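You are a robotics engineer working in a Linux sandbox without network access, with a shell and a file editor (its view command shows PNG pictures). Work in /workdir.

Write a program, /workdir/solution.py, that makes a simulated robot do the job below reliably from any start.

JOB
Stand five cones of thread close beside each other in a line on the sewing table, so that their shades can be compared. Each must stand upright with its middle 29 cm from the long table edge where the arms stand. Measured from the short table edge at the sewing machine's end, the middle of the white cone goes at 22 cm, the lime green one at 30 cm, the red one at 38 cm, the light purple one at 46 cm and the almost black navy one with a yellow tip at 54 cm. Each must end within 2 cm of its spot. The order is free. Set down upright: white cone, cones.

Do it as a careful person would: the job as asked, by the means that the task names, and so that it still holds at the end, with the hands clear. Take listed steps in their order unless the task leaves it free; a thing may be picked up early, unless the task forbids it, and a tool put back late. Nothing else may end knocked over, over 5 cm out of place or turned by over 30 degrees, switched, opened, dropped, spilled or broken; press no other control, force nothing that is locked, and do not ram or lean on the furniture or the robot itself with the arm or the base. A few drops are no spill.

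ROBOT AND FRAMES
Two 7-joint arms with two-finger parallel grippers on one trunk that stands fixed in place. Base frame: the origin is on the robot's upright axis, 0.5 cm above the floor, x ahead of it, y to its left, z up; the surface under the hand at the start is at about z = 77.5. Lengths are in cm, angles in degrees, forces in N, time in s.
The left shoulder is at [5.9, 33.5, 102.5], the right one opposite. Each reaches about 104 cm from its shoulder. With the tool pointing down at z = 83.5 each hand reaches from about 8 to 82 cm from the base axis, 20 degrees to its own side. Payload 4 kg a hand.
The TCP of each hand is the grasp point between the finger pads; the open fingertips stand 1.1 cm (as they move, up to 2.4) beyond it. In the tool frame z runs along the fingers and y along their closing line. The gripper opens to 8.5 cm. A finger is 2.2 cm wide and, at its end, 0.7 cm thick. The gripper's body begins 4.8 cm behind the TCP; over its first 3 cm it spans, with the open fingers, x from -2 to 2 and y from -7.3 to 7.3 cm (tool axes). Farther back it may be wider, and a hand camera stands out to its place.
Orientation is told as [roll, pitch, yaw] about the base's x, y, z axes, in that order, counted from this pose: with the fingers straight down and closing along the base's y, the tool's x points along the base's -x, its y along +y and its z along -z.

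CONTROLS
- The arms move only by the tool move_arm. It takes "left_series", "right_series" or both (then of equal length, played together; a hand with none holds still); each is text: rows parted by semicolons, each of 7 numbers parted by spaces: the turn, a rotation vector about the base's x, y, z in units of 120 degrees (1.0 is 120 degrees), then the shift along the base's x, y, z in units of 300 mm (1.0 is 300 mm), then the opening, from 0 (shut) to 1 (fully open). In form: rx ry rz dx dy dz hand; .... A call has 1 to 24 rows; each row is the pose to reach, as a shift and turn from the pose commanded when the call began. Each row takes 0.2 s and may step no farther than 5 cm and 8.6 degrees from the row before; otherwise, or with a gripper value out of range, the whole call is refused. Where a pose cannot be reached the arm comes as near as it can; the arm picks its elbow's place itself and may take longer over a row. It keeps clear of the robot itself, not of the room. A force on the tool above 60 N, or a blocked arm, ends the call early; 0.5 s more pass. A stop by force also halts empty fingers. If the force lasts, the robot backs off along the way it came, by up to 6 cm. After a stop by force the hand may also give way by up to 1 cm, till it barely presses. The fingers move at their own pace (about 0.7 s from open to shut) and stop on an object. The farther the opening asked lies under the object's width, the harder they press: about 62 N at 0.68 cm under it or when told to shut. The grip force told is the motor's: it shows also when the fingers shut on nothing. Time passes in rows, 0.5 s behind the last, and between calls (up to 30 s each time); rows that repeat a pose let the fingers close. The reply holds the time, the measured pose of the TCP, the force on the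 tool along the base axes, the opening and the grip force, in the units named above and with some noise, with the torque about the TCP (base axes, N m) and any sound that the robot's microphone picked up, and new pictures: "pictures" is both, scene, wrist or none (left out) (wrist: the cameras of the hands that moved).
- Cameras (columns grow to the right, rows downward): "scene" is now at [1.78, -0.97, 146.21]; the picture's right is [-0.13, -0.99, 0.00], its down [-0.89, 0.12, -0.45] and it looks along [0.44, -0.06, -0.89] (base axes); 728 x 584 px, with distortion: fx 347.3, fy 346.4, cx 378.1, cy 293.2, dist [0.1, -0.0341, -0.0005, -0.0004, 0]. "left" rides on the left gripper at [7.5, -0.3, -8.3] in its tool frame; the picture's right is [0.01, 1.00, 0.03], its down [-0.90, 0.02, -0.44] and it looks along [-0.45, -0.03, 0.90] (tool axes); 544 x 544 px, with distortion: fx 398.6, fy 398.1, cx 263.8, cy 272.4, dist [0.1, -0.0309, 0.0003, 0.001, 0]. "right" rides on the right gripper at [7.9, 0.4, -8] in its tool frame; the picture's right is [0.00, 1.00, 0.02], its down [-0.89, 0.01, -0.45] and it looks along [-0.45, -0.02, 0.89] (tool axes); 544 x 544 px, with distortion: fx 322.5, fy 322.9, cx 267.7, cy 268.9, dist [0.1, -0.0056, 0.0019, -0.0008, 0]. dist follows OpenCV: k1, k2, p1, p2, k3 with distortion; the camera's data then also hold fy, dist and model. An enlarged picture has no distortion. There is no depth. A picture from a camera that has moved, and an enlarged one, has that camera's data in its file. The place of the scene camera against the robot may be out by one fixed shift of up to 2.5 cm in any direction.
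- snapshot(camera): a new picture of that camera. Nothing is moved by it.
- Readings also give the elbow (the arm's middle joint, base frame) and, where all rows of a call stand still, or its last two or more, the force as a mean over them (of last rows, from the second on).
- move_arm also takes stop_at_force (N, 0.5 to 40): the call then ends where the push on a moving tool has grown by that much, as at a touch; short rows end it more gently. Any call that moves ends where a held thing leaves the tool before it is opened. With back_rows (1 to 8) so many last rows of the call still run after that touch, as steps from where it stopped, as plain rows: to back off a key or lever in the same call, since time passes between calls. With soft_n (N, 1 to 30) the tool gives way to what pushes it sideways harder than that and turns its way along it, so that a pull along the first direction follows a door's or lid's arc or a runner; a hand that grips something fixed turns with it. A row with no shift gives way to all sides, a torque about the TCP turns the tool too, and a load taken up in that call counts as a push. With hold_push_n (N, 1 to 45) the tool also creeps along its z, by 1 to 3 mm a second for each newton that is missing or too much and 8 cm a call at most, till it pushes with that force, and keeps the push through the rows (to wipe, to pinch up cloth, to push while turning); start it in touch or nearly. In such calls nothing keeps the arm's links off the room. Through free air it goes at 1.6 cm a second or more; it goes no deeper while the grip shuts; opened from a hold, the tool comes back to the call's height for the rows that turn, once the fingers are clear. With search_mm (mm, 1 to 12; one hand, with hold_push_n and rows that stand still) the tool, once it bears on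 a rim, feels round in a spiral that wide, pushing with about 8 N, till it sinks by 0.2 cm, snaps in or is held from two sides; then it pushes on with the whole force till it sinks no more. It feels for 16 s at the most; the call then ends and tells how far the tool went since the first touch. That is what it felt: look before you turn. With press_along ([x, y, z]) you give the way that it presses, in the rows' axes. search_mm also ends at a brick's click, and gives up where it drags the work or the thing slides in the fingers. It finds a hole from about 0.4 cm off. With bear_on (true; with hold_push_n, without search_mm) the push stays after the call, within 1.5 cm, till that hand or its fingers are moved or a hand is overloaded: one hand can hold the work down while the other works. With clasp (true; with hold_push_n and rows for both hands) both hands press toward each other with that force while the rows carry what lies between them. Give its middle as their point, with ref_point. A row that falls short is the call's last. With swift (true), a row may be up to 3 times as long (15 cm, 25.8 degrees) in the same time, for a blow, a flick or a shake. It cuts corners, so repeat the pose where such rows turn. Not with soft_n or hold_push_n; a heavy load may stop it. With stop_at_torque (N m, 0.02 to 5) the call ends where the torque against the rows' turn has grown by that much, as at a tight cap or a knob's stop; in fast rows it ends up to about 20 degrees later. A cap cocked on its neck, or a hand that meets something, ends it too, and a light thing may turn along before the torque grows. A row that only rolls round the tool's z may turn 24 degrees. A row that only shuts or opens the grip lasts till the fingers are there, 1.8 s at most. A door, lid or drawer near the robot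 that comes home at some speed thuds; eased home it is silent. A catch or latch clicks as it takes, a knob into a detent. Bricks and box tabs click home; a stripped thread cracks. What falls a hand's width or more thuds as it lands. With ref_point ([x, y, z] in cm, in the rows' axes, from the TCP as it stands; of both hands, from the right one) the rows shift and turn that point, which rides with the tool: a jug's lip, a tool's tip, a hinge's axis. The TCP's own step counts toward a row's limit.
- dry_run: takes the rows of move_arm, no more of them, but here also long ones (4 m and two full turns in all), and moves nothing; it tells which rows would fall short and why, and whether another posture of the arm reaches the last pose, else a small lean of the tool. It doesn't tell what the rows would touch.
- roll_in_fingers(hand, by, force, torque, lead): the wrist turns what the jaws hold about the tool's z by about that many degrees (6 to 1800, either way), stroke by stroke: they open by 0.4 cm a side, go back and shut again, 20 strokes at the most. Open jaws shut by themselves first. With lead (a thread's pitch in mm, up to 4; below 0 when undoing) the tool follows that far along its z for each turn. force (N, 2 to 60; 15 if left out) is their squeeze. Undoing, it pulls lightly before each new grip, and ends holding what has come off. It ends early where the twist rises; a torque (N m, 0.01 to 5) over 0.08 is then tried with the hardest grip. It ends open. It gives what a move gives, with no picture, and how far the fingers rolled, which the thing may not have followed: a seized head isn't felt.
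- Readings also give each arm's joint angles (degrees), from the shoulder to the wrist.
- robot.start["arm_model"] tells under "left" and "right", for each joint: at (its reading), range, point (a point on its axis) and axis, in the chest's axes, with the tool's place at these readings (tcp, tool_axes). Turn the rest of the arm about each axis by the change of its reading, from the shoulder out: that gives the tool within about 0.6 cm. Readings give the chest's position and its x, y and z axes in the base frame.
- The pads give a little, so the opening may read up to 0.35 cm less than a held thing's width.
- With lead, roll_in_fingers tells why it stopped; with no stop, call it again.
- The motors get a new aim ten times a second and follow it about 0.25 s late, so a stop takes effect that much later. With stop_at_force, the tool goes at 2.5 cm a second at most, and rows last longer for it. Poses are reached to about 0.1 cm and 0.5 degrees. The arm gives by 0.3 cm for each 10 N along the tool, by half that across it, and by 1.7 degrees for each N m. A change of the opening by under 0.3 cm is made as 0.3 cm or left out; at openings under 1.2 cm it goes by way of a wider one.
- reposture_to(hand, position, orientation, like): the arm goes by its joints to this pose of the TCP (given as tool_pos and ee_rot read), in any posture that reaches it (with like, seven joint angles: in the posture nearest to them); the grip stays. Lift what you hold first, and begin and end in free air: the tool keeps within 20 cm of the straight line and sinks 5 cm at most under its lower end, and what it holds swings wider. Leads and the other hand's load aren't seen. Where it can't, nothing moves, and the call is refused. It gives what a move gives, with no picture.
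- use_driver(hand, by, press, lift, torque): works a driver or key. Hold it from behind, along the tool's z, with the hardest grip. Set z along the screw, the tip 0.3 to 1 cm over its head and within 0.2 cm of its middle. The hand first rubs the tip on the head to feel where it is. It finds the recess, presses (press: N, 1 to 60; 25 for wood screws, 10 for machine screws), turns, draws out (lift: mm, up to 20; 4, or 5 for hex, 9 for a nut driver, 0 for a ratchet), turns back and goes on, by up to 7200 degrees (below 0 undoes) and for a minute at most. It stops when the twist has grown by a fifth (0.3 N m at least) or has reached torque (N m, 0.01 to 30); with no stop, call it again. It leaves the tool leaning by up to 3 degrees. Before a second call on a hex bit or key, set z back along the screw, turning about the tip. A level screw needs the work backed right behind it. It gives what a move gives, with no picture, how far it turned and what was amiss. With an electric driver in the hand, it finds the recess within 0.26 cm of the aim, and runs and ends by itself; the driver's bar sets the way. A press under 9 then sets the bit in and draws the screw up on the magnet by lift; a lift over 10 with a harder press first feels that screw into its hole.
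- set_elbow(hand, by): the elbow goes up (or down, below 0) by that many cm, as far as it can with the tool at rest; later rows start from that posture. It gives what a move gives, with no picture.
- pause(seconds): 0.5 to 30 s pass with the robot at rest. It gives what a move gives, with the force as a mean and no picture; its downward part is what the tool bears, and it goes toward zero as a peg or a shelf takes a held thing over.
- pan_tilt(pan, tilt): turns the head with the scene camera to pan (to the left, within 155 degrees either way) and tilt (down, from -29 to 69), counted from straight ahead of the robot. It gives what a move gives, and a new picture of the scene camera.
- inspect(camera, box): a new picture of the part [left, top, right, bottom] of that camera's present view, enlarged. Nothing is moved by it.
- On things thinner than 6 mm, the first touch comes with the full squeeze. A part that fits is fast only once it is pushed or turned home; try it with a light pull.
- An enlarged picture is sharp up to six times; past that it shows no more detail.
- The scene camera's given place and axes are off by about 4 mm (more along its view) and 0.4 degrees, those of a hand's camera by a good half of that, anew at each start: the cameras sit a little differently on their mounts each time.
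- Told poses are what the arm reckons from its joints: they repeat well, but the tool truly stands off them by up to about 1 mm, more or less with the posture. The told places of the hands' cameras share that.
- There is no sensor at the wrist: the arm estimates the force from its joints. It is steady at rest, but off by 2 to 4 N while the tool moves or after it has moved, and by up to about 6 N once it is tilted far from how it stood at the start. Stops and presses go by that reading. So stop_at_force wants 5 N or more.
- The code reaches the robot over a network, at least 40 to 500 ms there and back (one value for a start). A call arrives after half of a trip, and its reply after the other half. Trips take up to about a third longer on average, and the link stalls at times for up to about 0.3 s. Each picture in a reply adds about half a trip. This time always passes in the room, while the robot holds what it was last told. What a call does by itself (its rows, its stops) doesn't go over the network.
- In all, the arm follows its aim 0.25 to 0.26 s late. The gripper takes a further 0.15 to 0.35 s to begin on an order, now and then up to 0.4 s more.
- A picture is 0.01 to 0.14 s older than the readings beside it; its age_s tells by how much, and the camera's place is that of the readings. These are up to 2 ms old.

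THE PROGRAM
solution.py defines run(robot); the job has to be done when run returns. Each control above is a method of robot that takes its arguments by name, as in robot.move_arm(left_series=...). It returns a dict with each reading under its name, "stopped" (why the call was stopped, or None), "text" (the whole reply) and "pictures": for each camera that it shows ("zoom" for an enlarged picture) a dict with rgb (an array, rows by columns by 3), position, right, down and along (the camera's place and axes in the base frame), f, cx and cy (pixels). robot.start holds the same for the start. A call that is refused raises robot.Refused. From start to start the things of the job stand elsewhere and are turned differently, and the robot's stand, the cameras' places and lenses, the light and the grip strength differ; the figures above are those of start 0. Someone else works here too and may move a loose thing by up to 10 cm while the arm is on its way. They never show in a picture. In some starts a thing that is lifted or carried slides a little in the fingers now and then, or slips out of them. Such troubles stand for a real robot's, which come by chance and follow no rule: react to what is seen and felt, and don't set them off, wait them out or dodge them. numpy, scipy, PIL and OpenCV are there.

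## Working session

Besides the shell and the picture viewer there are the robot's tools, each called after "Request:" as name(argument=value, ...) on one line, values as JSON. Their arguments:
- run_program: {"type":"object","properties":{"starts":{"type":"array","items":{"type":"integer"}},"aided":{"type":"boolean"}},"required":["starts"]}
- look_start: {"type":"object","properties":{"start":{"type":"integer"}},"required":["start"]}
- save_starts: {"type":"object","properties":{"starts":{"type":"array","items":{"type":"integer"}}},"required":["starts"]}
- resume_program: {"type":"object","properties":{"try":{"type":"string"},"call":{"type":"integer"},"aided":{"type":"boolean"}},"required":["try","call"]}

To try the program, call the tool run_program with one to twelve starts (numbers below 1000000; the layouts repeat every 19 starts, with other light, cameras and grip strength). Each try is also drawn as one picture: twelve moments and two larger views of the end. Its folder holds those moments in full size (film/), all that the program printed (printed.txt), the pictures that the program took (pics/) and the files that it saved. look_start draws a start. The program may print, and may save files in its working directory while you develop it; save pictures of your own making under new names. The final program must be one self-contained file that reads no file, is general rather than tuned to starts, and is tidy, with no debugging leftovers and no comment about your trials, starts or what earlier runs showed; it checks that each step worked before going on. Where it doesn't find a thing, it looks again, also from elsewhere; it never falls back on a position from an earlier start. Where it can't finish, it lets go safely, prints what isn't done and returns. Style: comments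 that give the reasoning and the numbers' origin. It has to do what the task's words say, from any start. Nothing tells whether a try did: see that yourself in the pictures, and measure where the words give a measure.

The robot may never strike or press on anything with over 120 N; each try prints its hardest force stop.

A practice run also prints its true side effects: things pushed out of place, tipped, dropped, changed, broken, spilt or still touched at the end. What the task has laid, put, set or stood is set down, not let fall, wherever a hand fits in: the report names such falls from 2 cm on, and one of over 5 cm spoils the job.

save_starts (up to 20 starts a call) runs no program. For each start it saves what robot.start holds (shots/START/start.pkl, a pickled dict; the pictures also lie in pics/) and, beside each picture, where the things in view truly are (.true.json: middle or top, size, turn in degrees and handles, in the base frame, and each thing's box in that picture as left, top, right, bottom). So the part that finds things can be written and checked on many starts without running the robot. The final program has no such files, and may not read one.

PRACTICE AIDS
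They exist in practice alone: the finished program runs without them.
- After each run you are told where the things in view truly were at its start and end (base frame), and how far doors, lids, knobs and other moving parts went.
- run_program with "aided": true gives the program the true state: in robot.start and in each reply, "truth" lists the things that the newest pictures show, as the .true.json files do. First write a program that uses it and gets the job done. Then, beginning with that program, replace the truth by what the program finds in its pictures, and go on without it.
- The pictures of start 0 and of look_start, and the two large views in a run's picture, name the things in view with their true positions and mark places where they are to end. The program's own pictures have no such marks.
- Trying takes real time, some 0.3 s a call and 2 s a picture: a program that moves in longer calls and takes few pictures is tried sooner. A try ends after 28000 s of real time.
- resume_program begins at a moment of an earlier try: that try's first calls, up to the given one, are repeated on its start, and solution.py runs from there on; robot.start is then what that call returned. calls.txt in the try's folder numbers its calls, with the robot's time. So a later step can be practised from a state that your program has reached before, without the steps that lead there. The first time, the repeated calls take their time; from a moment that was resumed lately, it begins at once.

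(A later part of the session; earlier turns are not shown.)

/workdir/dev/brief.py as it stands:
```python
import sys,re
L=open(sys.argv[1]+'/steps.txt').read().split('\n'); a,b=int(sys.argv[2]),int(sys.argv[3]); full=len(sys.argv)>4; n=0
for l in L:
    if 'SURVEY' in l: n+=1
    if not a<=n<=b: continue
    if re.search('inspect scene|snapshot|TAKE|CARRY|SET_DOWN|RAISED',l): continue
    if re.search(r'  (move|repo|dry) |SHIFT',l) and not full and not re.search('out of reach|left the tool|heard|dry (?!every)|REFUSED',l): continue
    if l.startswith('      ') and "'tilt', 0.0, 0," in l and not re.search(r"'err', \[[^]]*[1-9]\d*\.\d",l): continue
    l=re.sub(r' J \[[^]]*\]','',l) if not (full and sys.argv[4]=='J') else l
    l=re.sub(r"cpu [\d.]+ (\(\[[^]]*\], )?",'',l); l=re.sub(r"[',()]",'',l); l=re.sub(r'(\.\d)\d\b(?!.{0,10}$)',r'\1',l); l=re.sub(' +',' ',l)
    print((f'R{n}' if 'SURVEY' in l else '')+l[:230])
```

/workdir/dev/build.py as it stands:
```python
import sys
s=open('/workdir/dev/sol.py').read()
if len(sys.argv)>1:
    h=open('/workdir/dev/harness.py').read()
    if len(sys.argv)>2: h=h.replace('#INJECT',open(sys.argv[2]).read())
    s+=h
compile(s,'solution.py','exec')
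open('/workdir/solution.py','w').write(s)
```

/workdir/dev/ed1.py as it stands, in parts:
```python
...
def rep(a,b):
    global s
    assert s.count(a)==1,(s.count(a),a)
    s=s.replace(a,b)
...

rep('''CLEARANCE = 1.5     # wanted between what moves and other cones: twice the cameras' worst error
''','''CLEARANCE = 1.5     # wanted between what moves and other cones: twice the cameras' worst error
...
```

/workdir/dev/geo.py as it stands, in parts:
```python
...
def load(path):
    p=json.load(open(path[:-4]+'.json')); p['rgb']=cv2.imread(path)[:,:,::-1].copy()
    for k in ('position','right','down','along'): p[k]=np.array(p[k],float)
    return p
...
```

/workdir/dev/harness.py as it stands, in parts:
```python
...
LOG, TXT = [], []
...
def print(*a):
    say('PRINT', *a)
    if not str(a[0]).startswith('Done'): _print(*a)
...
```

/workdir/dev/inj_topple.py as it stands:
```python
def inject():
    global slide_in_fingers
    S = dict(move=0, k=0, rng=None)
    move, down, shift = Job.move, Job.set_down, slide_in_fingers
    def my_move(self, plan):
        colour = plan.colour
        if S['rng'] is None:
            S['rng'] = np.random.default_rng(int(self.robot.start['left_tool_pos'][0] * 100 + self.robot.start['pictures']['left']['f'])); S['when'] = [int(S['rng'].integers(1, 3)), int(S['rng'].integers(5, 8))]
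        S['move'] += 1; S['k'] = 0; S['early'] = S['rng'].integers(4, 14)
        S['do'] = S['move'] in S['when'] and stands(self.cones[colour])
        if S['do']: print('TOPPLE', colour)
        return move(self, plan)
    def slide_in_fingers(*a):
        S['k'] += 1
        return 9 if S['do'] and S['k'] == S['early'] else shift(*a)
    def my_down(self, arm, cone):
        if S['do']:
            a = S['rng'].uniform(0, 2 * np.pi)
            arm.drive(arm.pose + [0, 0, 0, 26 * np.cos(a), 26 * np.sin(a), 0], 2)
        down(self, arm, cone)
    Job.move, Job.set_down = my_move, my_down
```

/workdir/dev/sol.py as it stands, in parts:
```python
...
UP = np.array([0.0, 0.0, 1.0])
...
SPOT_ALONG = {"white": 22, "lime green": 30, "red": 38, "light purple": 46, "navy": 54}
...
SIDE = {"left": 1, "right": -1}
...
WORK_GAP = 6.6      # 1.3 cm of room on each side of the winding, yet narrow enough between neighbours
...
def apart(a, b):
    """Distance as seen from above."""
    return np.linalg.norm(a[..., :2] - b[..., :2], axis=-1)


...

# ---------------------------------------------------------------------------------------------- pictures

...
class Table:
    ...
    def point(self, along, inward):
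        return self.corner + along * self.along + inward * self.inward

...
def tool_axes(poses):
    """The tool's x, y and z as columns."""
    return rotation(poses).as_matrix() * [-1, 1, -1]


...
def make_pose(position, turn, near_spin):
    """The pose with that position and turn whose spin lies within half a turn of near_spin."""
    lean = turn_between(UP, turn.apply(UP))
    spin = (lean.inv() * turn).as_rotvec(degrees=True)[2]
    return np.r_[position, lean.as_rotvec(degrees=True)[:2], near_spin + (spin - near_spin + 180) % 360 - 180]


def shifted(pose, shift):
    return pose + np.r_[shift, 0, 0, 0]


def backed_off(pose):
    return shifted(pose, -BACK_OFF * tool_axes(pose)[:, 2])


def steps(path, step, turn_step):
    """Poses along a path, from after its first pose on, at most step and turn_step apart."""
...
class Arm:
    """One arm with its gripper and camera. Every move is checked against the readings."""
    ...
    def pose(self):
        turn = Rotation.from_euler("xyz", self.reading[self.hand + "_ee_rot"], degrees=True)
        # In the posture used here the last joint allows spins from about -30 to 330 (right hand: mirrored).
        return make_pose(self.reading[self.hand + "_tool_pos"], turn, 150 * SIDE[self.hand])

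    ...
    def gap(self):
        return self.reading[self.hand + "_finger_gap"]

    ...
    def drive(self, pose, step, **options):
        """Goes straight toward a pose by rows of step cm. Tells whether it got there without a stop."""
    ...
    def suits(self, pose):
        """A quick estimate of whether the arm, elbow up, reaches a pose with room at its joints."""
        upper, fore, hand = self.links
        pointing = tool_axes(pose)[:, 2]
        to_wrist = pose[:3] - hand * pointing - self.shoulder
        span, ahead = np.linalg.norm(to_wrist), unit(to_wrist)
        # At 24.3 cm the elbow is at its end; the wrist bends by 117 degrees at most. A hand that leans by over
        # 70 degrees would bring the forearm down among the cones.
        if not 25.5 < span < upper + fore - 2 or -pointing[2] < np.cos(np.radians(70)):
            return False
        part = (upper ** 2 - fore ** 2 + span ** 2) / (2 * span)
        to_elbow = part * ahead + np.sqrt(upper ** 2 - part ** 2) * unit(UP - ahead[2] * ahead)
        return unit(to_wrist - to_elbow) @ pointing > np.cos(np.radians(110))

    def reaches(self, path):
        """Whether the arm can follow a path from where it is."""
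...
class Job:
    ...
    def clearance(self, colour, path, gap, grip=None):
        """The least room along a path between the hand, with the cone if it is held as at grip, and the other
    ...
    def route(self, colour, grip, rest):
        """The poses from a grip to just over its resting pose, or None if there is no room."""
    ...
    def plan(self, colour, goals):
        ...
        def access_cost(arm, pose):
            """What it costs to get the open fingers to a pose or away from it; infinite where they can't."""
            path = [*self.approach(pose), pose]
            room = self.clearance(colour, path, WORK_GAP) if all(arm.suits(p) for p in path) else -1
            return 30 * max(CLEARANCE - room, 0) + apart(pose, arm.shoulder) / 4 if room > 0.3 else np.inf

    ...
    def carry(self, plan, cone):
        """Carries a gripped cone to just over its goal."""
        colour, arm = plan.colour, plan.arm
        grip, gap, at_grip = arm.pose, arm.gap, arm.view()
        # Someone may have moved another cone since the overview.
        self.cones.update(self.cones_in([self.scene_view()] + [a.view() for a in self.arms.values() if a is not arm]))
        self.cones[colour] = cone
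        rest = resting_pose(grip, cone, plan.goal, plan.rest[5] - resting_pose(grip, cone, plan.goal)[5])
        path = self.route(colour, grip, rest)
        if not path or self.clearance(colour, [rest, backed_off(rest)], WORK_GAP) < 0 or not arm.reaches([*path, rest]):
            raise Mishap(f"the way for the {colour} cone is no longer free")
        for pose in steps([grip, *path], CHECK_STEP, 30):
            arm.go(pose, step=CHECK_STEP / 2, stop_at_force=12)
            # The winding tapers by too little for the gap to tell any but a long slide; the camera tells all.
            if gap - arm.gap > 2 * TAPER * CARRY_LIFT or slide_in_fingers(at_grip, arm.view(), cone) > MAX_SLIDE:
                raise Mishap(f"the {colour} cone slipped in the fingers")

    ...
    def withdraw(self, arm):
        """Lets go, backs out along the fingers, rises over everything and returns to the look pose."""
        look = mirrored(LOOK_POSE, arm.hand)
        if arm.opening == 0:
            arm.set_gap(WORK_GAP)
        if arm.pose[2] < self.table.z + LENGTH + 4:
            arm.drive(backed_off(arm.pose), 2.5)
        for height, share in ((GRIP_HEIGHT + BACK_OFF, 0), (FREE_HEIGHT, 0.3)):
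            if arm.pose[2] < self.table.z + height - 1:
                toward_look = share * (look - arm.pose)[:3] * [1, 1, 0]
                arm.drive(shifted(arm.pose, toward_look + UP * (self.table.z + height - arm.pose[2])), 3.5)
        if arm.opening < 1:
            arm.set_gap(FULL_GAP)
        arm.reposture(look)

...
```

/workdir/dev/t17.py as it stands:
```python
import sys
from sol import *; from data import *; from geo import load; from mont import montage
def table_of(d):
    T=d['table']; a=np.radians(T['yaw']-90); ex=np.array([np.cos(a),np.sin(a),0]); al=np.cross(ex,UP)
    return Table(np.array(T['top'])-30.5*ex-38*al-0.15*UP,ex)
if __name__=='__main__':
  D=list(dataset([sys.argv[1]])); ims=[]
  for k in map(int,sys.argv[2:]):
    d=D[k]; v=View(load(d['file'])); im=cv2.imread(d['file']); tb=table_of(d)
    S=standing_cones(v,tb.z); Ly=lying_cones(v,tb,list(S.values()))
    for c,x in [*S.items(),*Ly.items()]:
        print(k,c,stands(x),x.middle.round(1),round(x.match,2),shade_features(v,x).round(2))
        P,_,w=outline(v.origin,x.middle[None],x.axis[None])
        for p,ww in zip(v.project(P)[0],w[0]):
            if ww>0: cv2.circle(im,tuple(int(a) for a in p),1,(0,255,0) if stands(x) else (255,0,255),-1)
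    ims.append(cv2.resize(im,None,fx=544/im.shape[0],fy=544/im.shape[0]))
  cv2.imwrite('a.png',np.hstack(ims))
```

```bash
cd /workdir; python dev/brief.py runs/013_start12 2 3 J | cut -c1-200 | grep -v SHIFT | head -48; for s in 1003 4 17; do python dev/brief.py runs/013_start$s 1 14 | grep "NEXT_MOVE" | cut -c1-120; echo; done
```

```text
R2 66.2 #62 SURVEY 
 white at [52.2 22.4] err [-0.1 -0.1 0.2] tilt 92.8 92 m 0.92 off 7.66
 72.2 #63 move left [52.2 25.3 98.3] [0.6 11.9 90.0] gap 8.5 0.0 F [-0.7 0.1 -0.4] J [-9.4 25.8 -16.1 87.6 -5.4 67.2 87.0] 
 72.2 #64 LOOK_CLOSELY at [52.3 22.5] err [0.0 -0.0 0.2] tilt 92.8 92 m 0.47
 74.7 #65 move left [49.3 27.0 106.5] [0.2 12.0 90.0] gap 8.5 0.1 F [0.6 0.4 -1.0] J [-12.5 18.4 -16.6 82.8 -6.9 79.1 88.1] 
 76.7 #66 repo left [43.0 31.0 118.0] [-0.1 34.8 90.0] gap 8.5 0.1 F [-0.2 -0.2 -2.1] J [-34.1 12.7 -14.4 78.0 -30.0 101.0 106.9] 
 76.7 #67 dry every row is in reach
 76.7 #67 NEXT_MOVE white left [52.5 23.1 81.3 -42.7 13.9 71.9] [41.3 20.5 84.6 17.8 -44.33 21.95]
 79.2 #68 move left [54.6 29.4 95.9] [-0.1 45.2 71.7] gap 6.6 0.1 F [-0.1 0.0 1.2] J [-26.6 47.2 -18.4 70.7 -24.9 88.2 125.6] 
 80.4 #69 move left [54.5 29.6 87.9] [0.1 45.1 72.3] gap 6.6 0.0 F [0.8 0.1 0.2] J [-27.0 53.1 -18.2 75.1 -23.6 79.5 130.3] 
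 84.8 #70 move left [52.5 23.0 81.3] [0.3 45.0 72.0] gap 6.6 0.2 F [1.5 0.0 0.1] J [-22.8 56.4 -20.0 84.8 -25.2 65.2 132.1] 
 87.0 #72 move left [52.5 23.1 81.3] [0.3 45.0 72.0] gap 3.8 70.7 F [1.8 0.1 0.3] J [-22.9 56.4 -20.0 84.8 -25.2 65.2 132.1] 
 87.0 #76 dry every row is in reach
 89.3 #77 move left [52.5 23.0 82.6] [0.2 44.9 72.0] gap 3.8 69.9 F [-0.1 0.6 -1.3] J [-23.0 55.0 -20.2 84.8 -25.2 66.2 131.3] 
 90.7 #79 move left [52.5 23.1 83.8] [0.3 45.0 72.0] gap 3.8 70.1 F [0.1 -1.0 -1.4] J [-23.1 53.9 -20.4 84.4 -25.1 67.6 130.5] 
 92.3 #81 move left [50.5 22.7 83.8] [0.2 45.0 72.0] gap 3.8 70.3 F [1.3 -0.9 -1.2] J [-24.1 52.1 -21.1 89.4 -25.6 64.7 131.7] 
 94.0 #83 move left [48.4 22.4 83.9] [0.2 45.0 71.9] gap 3.8 69.8 F [0.2 -0.1 -1.6] J [-24.5 50.2 -20.7 94.0 -26.9 62.5 133.8] 
 95.6 #85 move left [46.3 22.0 83.8] [0.3 45.0 72.0] gap 3.8 70.2 F [1.1 -1.4 -0.5] J [-25.4 48.8 -21.5 98.5 -27.4 60.0 135.0] 
 97.3 #87 move left [44.4 21.6 83.8] [0.3 45.0 72.0] gap 3.8 70.7 F [0.5 -0.9 -1.2] J [-26.3 47.5 -22.3 102.6 -27.9 57.5 136.3] 
 99.0 #89 move left [42.3 21.4 83.9] [0.2 45.0 72.0] gap 3.8 70.0 F [1.3 -0.9 -0.5] J [-27.5 46.1 -23.1 106.8 -28.5 55.2 137.7] 
 100.6 #91 move left [42.1 21.1 84.4] [-13.3 27.7 58.6] gap 3.8 69.7 F [0.5 -0.3 -0.4] J [-24.8 34.6 -26.2 118.1 -26.8 37.1 142.9] 
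 102.2 #93 move left [42.0 21.0 85.2] [-18.5 8.8 50.6] gap 3.8 70.1 F [0.1 0.3 -1.8] J [-15.2 24.4 -24.8 127.7 -21.3 20.0 140.8] 
 103.9 #95 move left [41.6 20.8 85.7] [-18.8 -11.0 43.4] gap 3.8 69.7 F [1.3 1.1 -0.8] J [22.3 16.9 3.8 136.7 -6.0 4.7 125.4] 
 105.7 #97 move left [41.5 20.6 86.4] [-13.6 -30.7 36.0] gap 3.8 70.0 F [0.2 1.6 -1.3] J [81.0 26.9 55.9 142.8 -4.6 -4.1 119.2] 
 109.7 #99 move left [41.2 20.4 87.0] [0.1 -47.5 22.0] gap 3.8 70.1 F [0.8 -0.4 -2.6] J [96.8 41.3 58.5 143.4 -68.1 -11.5 176.1] 
 111.9 #101 move left [41.2 20.5 84.4] [0.0 -47.4 22.0] gap 3.8 70.0 F [-0.7 0.3 0.2] J [89.5 43.4 47.9 144.1 -58.3 -17.8 162.3] ["stopped in row 2 left hand: the force on the tool changed by as much 
 113.3 #102 move left [41.3 20.4 84.4] [0.7 -47.6 21.5] gap 6.6 0.0 F [0.5 1.7 0.0] J [90.6 44.2 49.0 143.7 -59.4 -16.8 163.3] 
 114.1 #103 move left [40.3 20.0 85.3] [0.6 -47.6 21.5] gap 6.6 0.0 F [0.5 0.4 -1.4] J [96.4 44.3 54.7 144.0 -63.3 -12.8 167.0] ["left hand out of reach approached as far as the arm can: row 1 row 1: 
 115.0 #104 move left [40.3 20.1 85.3] [0.7 -47.6 21.5] gap 6.6 0.1 F [0.2 0.1 -1.2] J [96.4 44.4 54.7 144.0 -63.3 -12.8 167.0] ["left hand out of reach approached as far as the arm can: row 1 row 1: 
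 115.8 #105 move left [40.3 20.1 85.3] [0.7 -47.6 21.5] gap 6.6 0.1 F [0.3 0.0 -1.1] J [96.4 44.4 54.7 144.0 -63.3 -12.8 167.0] ["left hand out of reach approached as far as the arm can: row 1 row 1: 
 117.0 #106 move left [40.3 20.1 85.3] [0.7 -47.6 21.5] gap 8.5 0.1 F [0.3 0.0 -1.1] J [96.4 44.4 54.7 144.0 -63.3 -12.8 167.0] 
 123.8 #107 repo left [42.9 31.0 118.0] [0.1 35.1 90.2] gap 8.5 0.0 F [0.9 -0.3 -0.3] J [-34.2 12.7 -14.3 78.2 -30.3 101.0 106.9] 
R3 123.8 #110 SURVEY 
 red at [46.9 4.0] err [-0.1 -0.0 0.2] tilt 92.8 92 m 1.74 off 10.47
 131.0 #111 move left [47.0 7.1 98.4] [0.2 12.1 89.8] gap 8.5 0.1 F [0.8 0.1 -0.8] J [10.5 24.9 -21.4 89.5 -2.0 61.3 61.4] 
 131.0 #112 LOOK_CLOSELY at [47.1 3.7] err [0.0 -0.3 0.2] tilt 92.8 92 m 0.67
 134.7 #113 move left [45.7 14.1 106.3] [0.2 12.1 89.8] gap 8.5 0.0 F [1.0 0.2 1.0] J [1.2 16.6 -21.5 86.2 -5.5 74.1 69.9] 
 137.3 #114 repo left [43.0 31.0 118.0] [0.1 34.9 89.8] gap 8.5 0.1 F [1.7 -1.0 0.2] J [-33.7 12.9 -14.1 77.8 -30.1 101.2 106.9] 
 137.3 #115 dry every row is in reach
 137.3 #115 NEXT_MOVE white left [43.0 20.5 86.4 0.0 0.0 63.8] [57.1 16.5 86.4 0.0 0.0 63.86]
 140.1 #116 move left [43.0 20.5 95.8] [-0.3 0.1 63.9] gap 6.6 0.1 F [0.0 0.5 0.5] J [0.0 18.2 -23.7 103.7 8.3 59.5 89.3] 
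 140.1 #117 LOOK_CLOSELY at [43.0 20.6] err [-0.0 -0.2 0.2] tilt 0.0 0 m 0.46
 141.2 #118 move left [43.0 20.5 96.0] [0.1 0.0 64.0] gap 6.6 0.0 F [0.7 1.0 0.4] J [0.2 18.4 -23.7 103.1 8.4 60.4 89.1] 
 145.7 #119 move left [43.0 20.6 86.3] [0.1 0.0 64.0] gap 6.6 0.0 F [0.3 -0.1 1.7] J [2.9 27.1 -21.0 111.8 13.7 43.6 84.2] 
 148.1 #121 move left [43.0 20.6 86.4] [0.1 0.0 64.0] gap 3.7 69.3 F [0.1 -0.1 1.8] J [2.9 27.0 -21.0 111.8 13.7 43.6 84.3] 
 148.1 #125 dry every row is in reach
 150.3 #126 move left [43.0 20.6 87.6] [0.1 0.0 64.0] gap 3.7 68.6 F [0.1 0.0 -1.8] J [2.3 25.7 -21.6 110.9 12.9 45.8 85.0] 
 151.7 #128 move left [43.0 20.6 88.9] [0.1 0.0 64.0] gap 3.7 69.3 F [1.0 0.0 -1.5] J [1.8 24.5 -22.2 109.9 12.2 47.9 85.6] 
 31.5 #30 NEXT_MOVE white left [41.8 27.0 85.6 0.0 0.0 93.1] [56.0 22.0 85.6 0.0 0.0 93.16]
 71.0 #68 NEXT_MOVE red left [41.5 14.0 85.6 0.0 0.0 93.1] [56.9 6.0 85.6 0.0 0.0 93.16]
 115.4 #103 NEXT_MOVE navy right [38.2 -23.3 85.6 0.0 0.0 -86.8] [57.8 -9.9 85.6 0.0 0.0 -86.84]
 170.0 #151 NEXT_MOVE light purple right [52.8 -33.2 85.6 0.0 0.0 -86.8] [57.4 -1.9 85.6 0.0 0.0 -86.84]
 237.8 #213 NEXT_MOVE red left [48.7 15.9 80.5 -4.5 2.1 64.5] [41.5 13.8 80.5 -5.0 0.04 89.57]
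 284.1 #251 NEXT_MOVE red left [41.7 13.6 80.5 -45.0 0.4 89.4] [36.1 12.0 83.8 43.1 -20.62 64.44]
 325.2 #289 NEXT_MOVE lime green left [43.0 1.2 85.6 0.0 0.0 93.1] [56.5 14.0 85.6 0.0 0.0 93.16]
 366.0 #329 NEXT_MOVE red left [37.0 12.6 85.6 0.0 0.0 93.1] [56.9 6.0 85.6 0.0 0.0 93.16]

 30.3 #30 NEXT_MOVE navy right [38.8 -18.8 85.4 0.0 0.0 -96.3] [51.8 -14.9 85.4 0.0 0.0 -96.3]
 65.8 #66 NEXT_MOVE white left [41.9 23.9 85.4 0.0 0.0 83.7] [55.3 16.8 85.4 0.0 0.0 83.7]
 112.8 #109 NEXT_MOVE red left [39.4 11.1 85.4 0.0 0.0 83.7] [53.6 0.9 85.4 0.0 0.0 83.7]
 163.4 #153 NEXT_MOVE light purple right [44.5 -32.0 85.4 0.0 0.0 -96.3] [52.7 -6.9 85.4 0.0 0.0 -96.3]
 223.4 #211 NEXT_MOVE white left [58.2 11.5 80.3 3.0 3.9 142.2] [45.2 15.3 80.3 5.0 0.19 92.21]
 274.1 #256 NEXT_MOVE white left [45.3 15.3 80.3 34.9 1.7 92.8] [45.1 16.9 83.7 -57.7 -2.83 92.81]
 309.8 #290 NEXT_MOVE white left [45.3 16.1 85.4 0.0 0.0 83.7] [55.3 16.8 85.4 0.0 0.0 83.7]
 342.5 #324 NEXT_MOVE lime green left [39.1 -2.0 85.4 0.0 0.0 83.7] [54.4 8.9 85.4 0.0 0.0 83.7]

 36.5 #30 NEXT_MOVE white left [42.1 27.3 86.5 0.0 0.0 89.8] [56.2 21.6 86.5 0.0 0.0 89.81]
 86.5 #68 NEXT_MOVE red left [41.1 14.4 86.5 0.0 0.0 89.8] [56.2 5.6 86.5 0.0 0.0 89.81]
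 149.2 #109 NEXT_MOVE navy right [34.4 -11.3 86.5 0.0 0.0 -90.1] [56.1 -10.3 86.5 0.0 0.0 -90.19]
 218.3 #157 NEXT_MOVE light purple right [51.2 -24.8 86.5 0.0 0.0 -90.1] [56.2 -2.3 86.5 0.0 0.0 -90.19]
 295.1 #211 NEXT_MOVE red left [55.2 12.5 81.4 -3.4 3.6 43.9] [46.2 14.2 81.4 -4.9 -0.34 93.91]
 357.2 #251 NEXT_MOVE red left [46.2 14.2 81.4 -44.8 -3.1 93.9] [45.2 13.5 84.8 3.2 -47.68 3.95]
 410.0 #289 NEXT_MOVE red left [46.0 13.5 86.5 0.0 0.0 89.8] [56.2 5.6 86.5 0.0 0.0 89.81]
 458.0 #325 NEXT_MOVE lime green left [42.1 1.5 86.5 0.0 0.0 89.8] [56.2 13.6 86.5 0.0 0.0 89.81]
```

```bash
cd /workdir/dev; cat > t20.py <<'E'
from sol import *
import pickle,re,glob,types
st=pickle.load(open(sorted(glob.glob('../shots/*/start.pkl'))[0],'rb'))
R=types.SimpleNamespace(start=st); A={h:Arm(R,h) for h in SIDE}; print(A['left'].links,A['left'].shoulder, st['arm_model']['left']['range'])
rows=[]
for f in glob.glob('../runs/0*/steps.txt'):
    for l in open(f):
        m=re.search(r'move (left|right) (\[.*?\]) (\[.*?\]) gap.* J (\[.*?\])',l)
        if m:
            h=m[1]; p=make_pose(eval(m[2]),Rotation.from_euler('xyz',eval(m[3]),degrees=True),0); J=eval(m[4]); a=A[h]
            w=p[:3]-a.links[2]*tool_axes(p)[:,2]-a.shoulder
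            rows.append((np.linalg.norm(w),np.hypot(*w[:2]),J[3],J[5],J[0],'out of reach' in l,np.hypot(*p[3:5]),p[2]))
r=np.array(rows,float)
for lo in range(22,50,2):
    m=(r[:,0]>=lo)&(r[:,0]<lo+2)
    if m.any(): print(lo,m.sum(),'J4',r[m,2].min(),r[m,2].max(),'J6',r[m,3].min(),'|J1|',np.abs(r[m,4]).max(),'oor',r[m,5].sum(),'upright',(r[m,6]<3).sum())
E
python t20.py
```

```text
[np.float64(42.08073787375882), np.float64(31.44475472952524), np.float64(30.95000807754337)] [  5.87  33.53 102.47] [[-175.0, 175.0], [-126.0, 126.0], [-175.0, 175.0], [2.0, 145.0], [-175.0, 175.0], [-117.0, 117.0], [-175.0, 175.0]]
24 29 J4 142.1 144.6 J6 -17.8 |J1| 118.4 oor 1.0 upright 0
26 40 J4 137.9 144.0 J6 -28.7 |J1| 130.0 oor 3.0 upright 0
28 44 J4 134.4 138.9 J6 -19.7 |J1| 93.9 oor 0.0 upright 1
30 61 J4 130.4 135.6 J6 -13.1 |J1| 95.0 oor 0.0 upright 10
32 55 J4 126.1 133.1 J6 -0.4 |J1| 151.2 oor 0.0 upright 12
34 61 J4 122.3 127.8 J6 4.9 |J1| 83.5 oor 0.0 upright 32
36 123 J4 118.8 123.5 J6 9.6 |J1| 88.3 oor 0.0 upright 55
38 199 J4 114.5 121.4 J6 20.0 |J1| 119.5 oor 0.0 upright 132
40 194 J4 110.6 116.6 J6 29.8 |J1| 83.3 oor 0.0 upright 157
42 242 J4 107.4 112.1 J6 30.9 |J1| 84.6 oor 0.0 upright 188
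44 311 J4 103.9 108.2 J6 17.2 |J1| 49.0 oor 0.0 upright 204
46 269 J4 99.1 104.6 J6 19.9 |J1| 90.0 oor 0.0 upright 195
48 416 J4 95.2 101.2 J6 24.0 |J1| 74.0 oor 0.0 upright 333
```

```bash
cd /workdir/dev; cat > ed4.py <<'E'
exec(open('ed1.py').read().split("rep('''CLEARANCE")[0])
rep('''        # At 24.3 cm the elbow is at its end; the wrist bends by 117 degrees at most. A hand that leans by over
        # 70 degrees would bring the forearm down among the cones.
        if not 25.5 < span''','''        # The elbow is at its end at 24 to 27 cm, by the posture; the wrist bends by 117 degrees at most.
        # A hand that leans by over 70 degrees would bring the forearm down among the cones.
        if not 29 < span''')
rep("if all(arm.suits(p) for p in path) else -1","if all(arm.suits(p) for p in path[:-1]) else -1")
rep('''        path = self.route(colour, grip, rest)
        if not path or self.clearance(colour, [rest, backed_off(rest)], WORK_GAP) < 0 or not arm.reaches([*path, rest]):
''','''        path, leaving = self.route(colour, grip, rest), [rest, backed_off(rest)]
        if not path or self.clearance(colour, leaving, WORK_GAP) < 0 or not arm.reaches(path + leaving):
''')
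rep('''                arm.drive(shifted(arm.pose, toward_look + UP * (self.table.z + height - arm.pose[2])), 3.5)
''','''                higher = shifted(arm.pose, toward_look + UP * (self.table.z + height - arm.pose[2]))
                # Where a joint's end keeps a leaning hand from rising, it straightens up as it goes.
                if not arm.drive(higher, 3.5):
                    arm.drive(higher * [1, 1, 1, 0, 0, 1], 3.5)
''')
open('sol.py','w').write(s)
E
python ed4.py
cat > inj_mess.py <<'E'
def inject():
    # First makes a mess with the program's own means (other goals), then does the real job.
    work, spot, blockers = Job.work, Job.spot, Job.blockers
    def my_work(self):
        seed = int(self.robot.start['left_tool_pos'][0] * 100 + self.robot.start['pictures']['left']['f'])
        rng = np.random.default_rng(seed); kind = MESS.get(round(self.robot.start['pictures']['left']['f']), seed % 4)
        P = [[(22, 29), (30, 29), (38, 29), (46, 29), (54, 29)],
             [(34, 29), (40.3, 29), (37, 23.3), (30.7, 23.5), (43.4, 23.4)],
             [(26, 29), (34, 31), (42, 28), (50, 29), (30, 23)],
             [(8, 5), (20, 3.5), (38, 3.5), (56, 3.5), (70, 4)]][kind]
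        order = rng.permutation(5) if kind != 3 else [4, 3, 2, 1, 0]
        mess = {c: P[k] for c, k in zip(SPOT_ALONG, order)}
        print('MESS', kind, list(mess.values()))
        Job.spot = lambda j, c: j.table.point(*mess[c])
        work(self)
        print('mess made after', sum('NEXT_MOVE' in l for l in TXT), [round(float(apart(k.middle, self.spot(c))), 1) for c, k in self.cones.items()])
        Job.spot = spot
        self.settled, self.failed = {}, []
        work(self)
    Job.work = my_work
MESS = {}
E
python - <<'E'
import pickle
m={}
for k,s in enumerate((2,5,7,11)):
    st=pickle.load(open(f'/workdir/shots/{s}/start.pkl','rb')); m[round(st['pictures']['left']['f'])]=k
s=open('inj_mess.py').read().replace('MESS = {}',f'MESS = {m}'); open('inj_mess.py','w').write(s); print(m)
E
cd ..; python dev/build.py h dev/inj_mess.py
```

```text
{332: 3, 412: 1, 379: 2}
```

Request:
run_program(starts=[2,5,7,11], aided=true)

```text
start 2: the program ran to its end; ended at 851 s after 724 calls; force stops 0; side effects: none; picture: runs/014_start2/film.png
truly, at the start (base frame, cm): cone of thread middle [36.2, 28.8, 84.5], turned 93.0 degrees; table behind the tape measure top [52.9, 7.7, 78.8], turned 93.0 degrees; cone of thread middle [37.6, 2.9, 84.4], turned 93.0 degrees; cone of thread middle [35.9, 15.8, 84.5], turned 93.0 degrees; cone of thread middle [53.5, -26.9, 84.5], turned 83.0 degrees; cone of thread middle [48.9, -12.8, 84.4], turned -19.0 degrees; upper satin facing middle [56.5, 36.0, 78.8], its own corners [[63.3, 28.2, 78.8], [62.3, 44.4, 78.8], [49.6, 43.7, 78.8], [50.5, 27.6, 78.8]], 100% lying open; lower satin facing middle [56.5, 35.8, 78.8], its own corners [[63.9, 27.7, 78.8], [62.9, 44.7, 78.8], [49.0, 43.9, 78.8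], [50.0, 27.0, 78.8]], 100% lying open; lid middle [77.1, 17.7, 98.6], turned 93.0 degrees; water bottle middle [77.1, 17.7, 88.9], turned 93.0 degrees; dark trimming middle [72.6, 17.5, 78.8], its own corners [[73.3, 16.4, 78.8], [72.6, 19.0, 78.8], [71.6, 17.9, 78.8], [71.6, 16.6, 78.8]], 100% lying open; glitter trimming middle [77.3, 23.4, 78.9], its own corners [[78.6, 20.7, 78.8], [80.3, 24.7, 78.8], [74.7, 25.3, 78.8], [74.7, 22.3, 78.8]], 100% lying open; white paper slip middle [81.0, 33.4, 78.8], its own corners [[89.3, 29.3, 78.8], [87.3, 40.4, 78.8], [72.4, 38.5, 78.8], [75.2, 25.3, 79.0]], 100% lying open; phone middle [83.7, 40.9, 79.7], turned 94.0 degrees; phone wallet case middle [83.4, 41.7, 79.0], turned 94.0 degrees; tape measure middle [72.5, 4.2, 79.3], its own corners [[93.4, -19.7, 79.1], [79.3, 13.3, 78.8], [79.1, 13.3, 80.7], [92.4, -21.3, 78.9]], 79% lying open
truly, at the end (base frame, cm): cone of thread middle [50.8, 23.9, 84.5], turned 93.0 degrees; cone of thread middle [51.2, 15.9, 84.4], turned 94.0 degrees; cone of thread middle [51.6, 7.8, 84.5], turned 94.0 degrees; cone of thread middle [52.1, -0.2, 84.5], turned 82.0 degrees; cone of thread middle [52.5, -8.1, 84.4], turned -19.0 degrees; lid middle [77.1, 17.7, 98.6], turned 93.0 degrees; upper satin facing middle [56.5, 36.0, 78.8], its own corners [[63.3, 28.2, 78.8], [62.3, 44.4, 78.8], [49.6, 43.7, 78.8], [50.5, 27.6, 78.8]], 100% lying open; lower satin facing middle [56.5, 35.8, 78.8], its own corners [[63.9, 27.7, 78.8], [62.9, 44.7, 78.8], [49.0, 43.9, 78.8], [50.0, 27.0, 78.8]], 100% lying open; black crepe offcut middle [61.8, -41.2, 78.8], its own corners [[72.4, -40.1, 78.8], [69.4, -34.0, 78.8], [57.1, -31.0, 78.8], [54.5, -54.7, 78.8]], 100% lying open
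MESS 3 [(70, 4), (56, 3.5), (38, 3.5), (20, 3.5), (8, 5)]
spot err white [-22.19, -48.85, -0.06] navy [-26.24, 45.06, -0.06] scene shift [-0.78, 0.23, -0.71]
mess made after 5 [0.3, 0.3, 0.1, 0.1, 0.2]
spot err white [0.1, 0.46, -0.17] navy [0.2, 0.46, -0.17] scene shift [-0.19, -0.05, 0.16]
TRUE off [0.4, 0.4, 0.3, 0.3, 0.4] tilt [0, 0, 0, 0, 0] rounds 14

start 5: the program ran to its end; ended at 806 s after 588 calls; force stops 0; side effects: none; picture: runs/014_start5/film.png
truly, at the start (base frame, cm): cone of thread middle [36.4, 29.2, 82.9], turned 93.0 degrees; table behind the tape measure top [52.9, 8.0, 77.2], turned 93.0 degrees; cone of thread middle [37.6, 3.2, 82.8], turned 93.0 degrees; cone of thread middle [36.0, 16.2, 82.9], turned 93.0 degrees; cone of thread middle [44.8, -14.9, 82.9], turned -48.0 degrees; cone of thread middle [34.2, -7.1, 82.8], turned -33.0 degrees; tape measure middle [72.6, 4.4, 77.7], its own corners [[93.3, -19.7, 77.5], [79.4, 13.4, 77.2], [79.1, 13.5, 79.1], [92.3, -21.3, 77.3]], 79% lying open; upper satin facing middle [56.7, 36.2, 77.3], its own corners [[63.5, 28.4, 77.3], [62.6, 44.6, 77.3], [49.9, 44.0, 77.3], [50.7, 27.8, 77.3]], 100% lying open; lower satin facing middle [56.8, 36.0, 77.2], its own corners [[64.1, 27.9, 77.2], [63.2, 44.9, 77.2], [49.3, 44.2, 77.2], [50.2, 27.3, 77.2]], 100% lying open; glitter sleeve piece middle [73.4, -31.7, 77.3], its own corners [[88.3, -57.3, 77.5], [85.5, -35.2, 77.3], [58.5, -14.8, 77.3], [58.1, -30.3, 77.4]], 100% lying open; glitter edged snippet middle [77.8, -23.4, 77.2], its own corners [[78.3, -26.4, 77.2], [80.4, -22.3, 77.2], [75.2, -22.8, 77.2], [76.4, -25.8, 77.2]], 100% lying open; lid middle [77.2, 17.8, 97.0], turned 93.0 degrees; black crepe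 offcut middle [61.6, -41.0, 77.2], its own corners [[72.2, -39.9, 77.2], [69.2, -33.9, 77.2], [56.9, -30.8, 77.2], [54.2, -54.4, 77.2]], 100% lying open; water bottle middle [77.2, 17.8, 87.3], turned 93.0 degrees; dark trimming middle [72.7, 17.6, 77.2], its own corners [[73.4, 16.5, 77.2], [72.8, 19.2, 77.2], [71.7, 18.0, 77.2], [71.7, 16.8, 77.2]], 100% lying open; dressmaking pin middle [89.1, -19.5, 77.8], turned -38.0 degrees
truly, at the end (base frame, cm): cone of thread middle [51.2, 23.8, 82.9], turned 92.0 degrees; table behind the tape measure top [52.9, 8.0, 77.2], turned 93.0 degrees; cone of thread middle [51.4, 15.8, 82.8], turned 119.0 degrees; cone of thread middle [51.8, 7.8, 82.9], turned 92.0 degrees; cone of thread middle [52.0, -0.2, 82.9], turned 177.0 degrees; cone of thread middle [52.5, -7.7, 82.8], turned -59.0 degrees; lid middle [77.2, 17.8, 97.0], turned 93.0 degrees; upper satin facing middle [56.7, 36.2, 77.3], its own corners [[63.5, 28.4, 77.3], [62.6, 44.6, 77.3], [49.9, 44.0, 77.3], [50.7, 27.8, 77.3]], 100% lying open; lower satin facing middle [56.8, 36.0, 77.2], its own corners [[64.1, 27.9, 77.2], [63.2, 44.9, 77.2], [49.3, 44.2, 77.2], [50.2, 27.3, 77.2]], 100% lying open
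MESS 1 [(30.7, 23.5), (40.3, 29), (37, 23.3), (34, 29), (43.4, 23.4)]
spot err white [-4.78, -8.54, -0.5] navy [-5.95, 10.73, -0.5] scene shift [0.74, 0.47, -1.65]
Looking again: the way for the light purple cone is no longer free
mess made after 7 [0.3, 0.5, 0.6, 0.4, 0.4]
spot err white [0.39, 0.32, -0.28] navy [0.23, 0.32, -0.28] scene shift [0.18, 0.11, -0.01]
TRUE off [0.6, 0.4, 0.4, 0.2, 0.4] tilt [0, 0, 0, 0, 0] rounds 14

start 7: the program ran to its end; ended at 1087 s after 921 calls; force stops 0; side effects: none; picture: runs/014_start7/film.png
truly, at the start (base frame, cm): cone of thread middle [46.0, 22.2, 84.6], turned 83.0 degrees; table behind the tape measure top [58.7, -1.5, 78.9], turned 83.0 degrees; cone of thread middle [42.9, -3.6, 84.5], turned 83.0 degrees; cone of thread middle [43.4, 9.4, 84.6], turned 83.0 degrees; cone of thread middle [42.3, -37.2, 84.6], turned 152.0 degrees; cone of thread middle [32.6, -18.6, 84.5], turned -154.0 degrees; black crepe offcut middle [59.0, -51.3, 78.9], its own corners [[69.7, -52.0, 78.9], [67.7, -45.5, 78.9], [56.1, -40.4, 78.9], [49.4, -63.3, 78.9]], 100% lying open; lower satin facing middle [67.3, 25.5, 78.9], its own corners [[73.1, 16.2, 78.9], [75.1, 33.1, 78.9], [61.3, 34.8, 78.9], [59.3, 17.9, 78.9]], 100% lying open; upper satin facing middle [67.2, 25.7, 79.0], its own corners [[72.6, 16.9, 79.0], [74.5, 33.0, 79.0], [61.9, 34.5, 79.0], [59.9, 18.4, 79.0]], 100% lying open; glitter sleeve piece middle [72.2, -44.1, 79.0], its own corners [[82.5, -71.9, 79.2], [83.5, -49.6, 79.0], [60.4, -24.9, 79.0], [57.3, -40.1, 79.1]], 100% lying open; lid middle [84.3, 4.0, 98.7], turned 83.0 degrees; glitter edged snippet middle [78.0, -36.7, 78.9], its own corners [[78.0, -39.7, 78.9], [80.7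, -36.0, 78.9], [75.5, -35.6, 78.9], [76.1, -38.8, 78.9]], 100% lying open
truly, at the end (base frame, cm): cone of thread middle [49.8, 19.9, 84.6], turned 83.0 degrees; table behind the tape measure top [58.7, -1.5, 78.9], turned 83.0 degrees; cone of thread middle [43.6, 8.5, 84.5], turned 74.0 degrees; cone of thread middle [57.5, -1.1, 84.6], turned 84.0 degrees; cone of thread middle [56.5, -9.1, 84.6], turned 128.0 degrees; cone of thread middle [55.5, -17.1, 84.5], turned -154.0 degrees
4, 31), (26, 29), (30, 23)]
spot err white [-3.26, -19.52, -0.21] navy [-2.9, 24.75, -0.21] scene shift [0.26, 0.93, -2.36]
Looking again: the lime green cone slipped in the fingers
Looking again: the red cone slipped in the fingers
mess made after 8 [0.0, 0.1, 0.0, 0.2, 0.3]
spot err white [0.15, 0.16, -0.0] navy [0.24, 0.15, -0.0] scene shift [0.05, 0.01, 0.22]
Looking again: the light purple cone isn't where it was seen
Looking again: the light purple cone isn't where it was seen
Looking again: the light purple cone isn't where it was seen
Looking again: the light purple cone isn't where it was seen
Looking again: the light purple cone isn't where it was seen
Looking again: the light purple cone isn't where it was seen
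Looking again: the light purple cone isn't where it was seen
Looking again: the light purple cone isn't where it was seen
Looking again: the light purple cone isn't where it was seen
Looking again: the light purple cone isn't where it was seen
Looking again: the light purple cone isn't where it was seen
Looking again: the light purple cone isn't where it was seen
Looking again: the light purple cone isn't where it was seen
Looking again: the light purple cone isn't where it was seen
Looking again: the light purple cone isn't where it was seen
Looking again: the light purple cone isn't where it was seen
Looking again: the light purple cone isn't where it was seen
Looking again: the light purple cone isn't where it was seen
Looking again: the light purple cone isn't where it was seen
Looking again: the light purple cone isn't where it was seen
Looking again: the light purple cone isn't where it was seen
Looking again: the light purple cone isn't where it was seen
Looking again: the light purple cone isn't where it was seen
Looking again: the light purple cone isn't where it was seen
Looking again: the light purple cone isn't where it was seen
Looking again: the light purple cone isn't where it was seen
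Looking again: the light purple cone isn't where it was seen
Looking again: the light purple cone isn't where it was seen
Looking again: the light purple cone isn't where it was seen
Looking again: the light purple cone isn't where it was seen
Looking again: the light purple cone isn't where it was seen
Not done: the white cone stands 9.9 cm from its spot.
Not done: the lime green cone stands 14.2 cm from its spot.
Not done: the light purple cone stands 2.7 cm from its spot.
TRUE off [10.8, 14.7, 0.4, 0.3, 0.3] tilt [0, 0, 0, 0, 0] rounds 44

start 11: the program ran to its end; ended at 614 s after 655 calls; force stops 0; side effects: none; picture: runs/014_start11/film.png
truly, at the start (base frame, cm): cone of thread middle [44.0, 31.0, 82.8], turned 92.0 degrees; table behind the tape measure top [60.2, 9.4, 77.1], turned 92.0 degrees; cone of thread middle [44.8, 5.0, 82.7], turned 92.0 degrees; cone of thread middle [43.4, 17.9, 82.8], turned 92.0 degrees; cone of thread middle [55.6, -4.7, 82.8], turned 135.0 degrees; cone of thread middle [43.2, -2.6, 82.7], turned -40.0 degrees; upper satin facing middle [64.5, 37.6, 77.2], its own corners [[71.2, 29.6, 77.2], [70.6, 45.8, 77.2], [57.9, 45.5, 77.2], [58.4, 29.3, 77.2]], 100% lying open; lower satin facing middle [64.6, 37.4, 77.1], its own corners [[71.7, 29.1, 77.1], [71.2, 46.1, 77.1], [57.3, 45.7, 77.1], [57.8, 28.7, 77.1]], 100% lying open; lid middle [84.6, 18.7, 96.9], turned 92.0 degrees; water bottle middle [84.6, 18.7, 87.2], turned 92.0 degrees; dark trimming middle [80.1, 18.6, 77.1], its own corners [[80.8, 17.5, 77.2], [80.2, 20.2, 77.1], [79.1, 19.0, 77.1], [79.1, 17.8, 77.2]], 100% lying open; glitter trimming middle [85.0, 24.4, 77.2], its own corners [[86.2, 21.6, 77.1], [88.1, 25.7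, 77.1], [82.5, 26.4, 77.1], [82.4, 23.4, 77.1]], 100% lying open; white paper slip middle [89.0, 34.3, 77.1], its own corners [[97.2, 29.9, 77.1], [95.5, 41.1, 77.1], [80.6, 39.7, 77.1], [82.9, 26.4, 77.4]], 100% lying open; tape measure middle [79.7, 5.4, 77.6], its own corners [[99.9, -19.2, 77.4], [86.7, 14.2, 77.1], [86.5, 14.3, 79.0], [98.9, -20.7, 77.2]], 79% lying open
truly, at the end (base frame, cm): cone of thread middle [58.2, 25.7, 82.8], turned 91.0 degrees; table behind the tape measure top [60.2, 9.4, 77.1], turned 92.0 degrees; cone of thread middle [58.5, 17.8, 82.7], turned 92.0 degrees; cone of thread middle [58.7, 9.7, 82.8], turned 91.0 degrees; cone of thread middle [59.1, 1.7, 82.8], turned 135.0 degrees; cone of thread middle [59.4, -6.2, 82.7], turned -41.0 degrees
MESS 3 [(70, 4), (56, 3.5), (38, 3.5), (20, 3.5), (8, 5)]
spot err white [-23.39, -48.53, 0.49] navy [-25.62, 45.45, 0.49] scene shift [0.57, -0.82, -1.13]
Looking again: the way for the navy cone is no longer free
mess made after 6 [0.3, 0.3, 0.3, 0.2, 0.5]
spot err white [-0.01, 0.26, 0.52] navy [-0.03, 0.26, 0.52] scene shift [0.19, 0.15, -0.08]
TRUE off [0.4, 0.5, 0.4, 0.4, 0.5] tilt [0, 0, 0, 0, 0] rounds 11
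```

```bash
cd /workdir/dev; K=$(grep "inspect scene" ../runs/014_start7/steps.txt | tail -1 | grep -o "[0-9]*$"); sed -i 's/Ly=lying_cones(v,tb,list(S.values()))/Ly=lying_cones(v,tb,list(S.values())) if any(t["tilt"]>80 for t in d["every"].values()) else {}/' t17.py; python t17.py ../runs/014_start7 $K $((K+1)) $((K+2)); python -c "
import cv2; im=cv2.imread('a.png'); cv2.imwrite('a.png',cv2.resize(im,None,fx=.75,fy=.75,interpolation=cv2.INTER_AREA))"
```

```text
408 navy True [ 57.4 -18.8  84.4] 0.55 [-2.43 -0.19  0.32 -0.68]
408 red True [59.5 -2.2 84.4] 0.53 [-2.25  1.97  0.41 -0.03]
408 lime green True [44.8  7.8 84.4] 0.42 [-1.25 -0.25 -0.89  0.  ]
408 light purple True [ 58.6 -10.5  84.4] 0.51 [-1.06  0.08  0.25 -0.02]
408 white True [51.5 19.5 84.4] 0.43 [-0.32  0.02 -0.05 -0.04]
409 red True [57.6 -1.4 84.4] 0.61 [-2.11  1.99  0.39 -0.  ]
409 lime green True [43.6  8.4 84.4] 0.59 [-1.01 -0.25 -0.85 -0.01]
409 white True [49.8 19.7 84.4] 0.43 [-0.35  0.03 -0.08 -0.01]
410 navy True [ 55.6 -17.   84.4] 0.7 [-1.53 -0.2   0.33 -0.93]
410 light purple True [56.5 -9.  84.4] 0.48 [-0.62  0.01  0.3  -0.01]
410 red True [57.6 -0.8 84.4] 0.62 [-1.65  1.77  0.51 -0.02]
```

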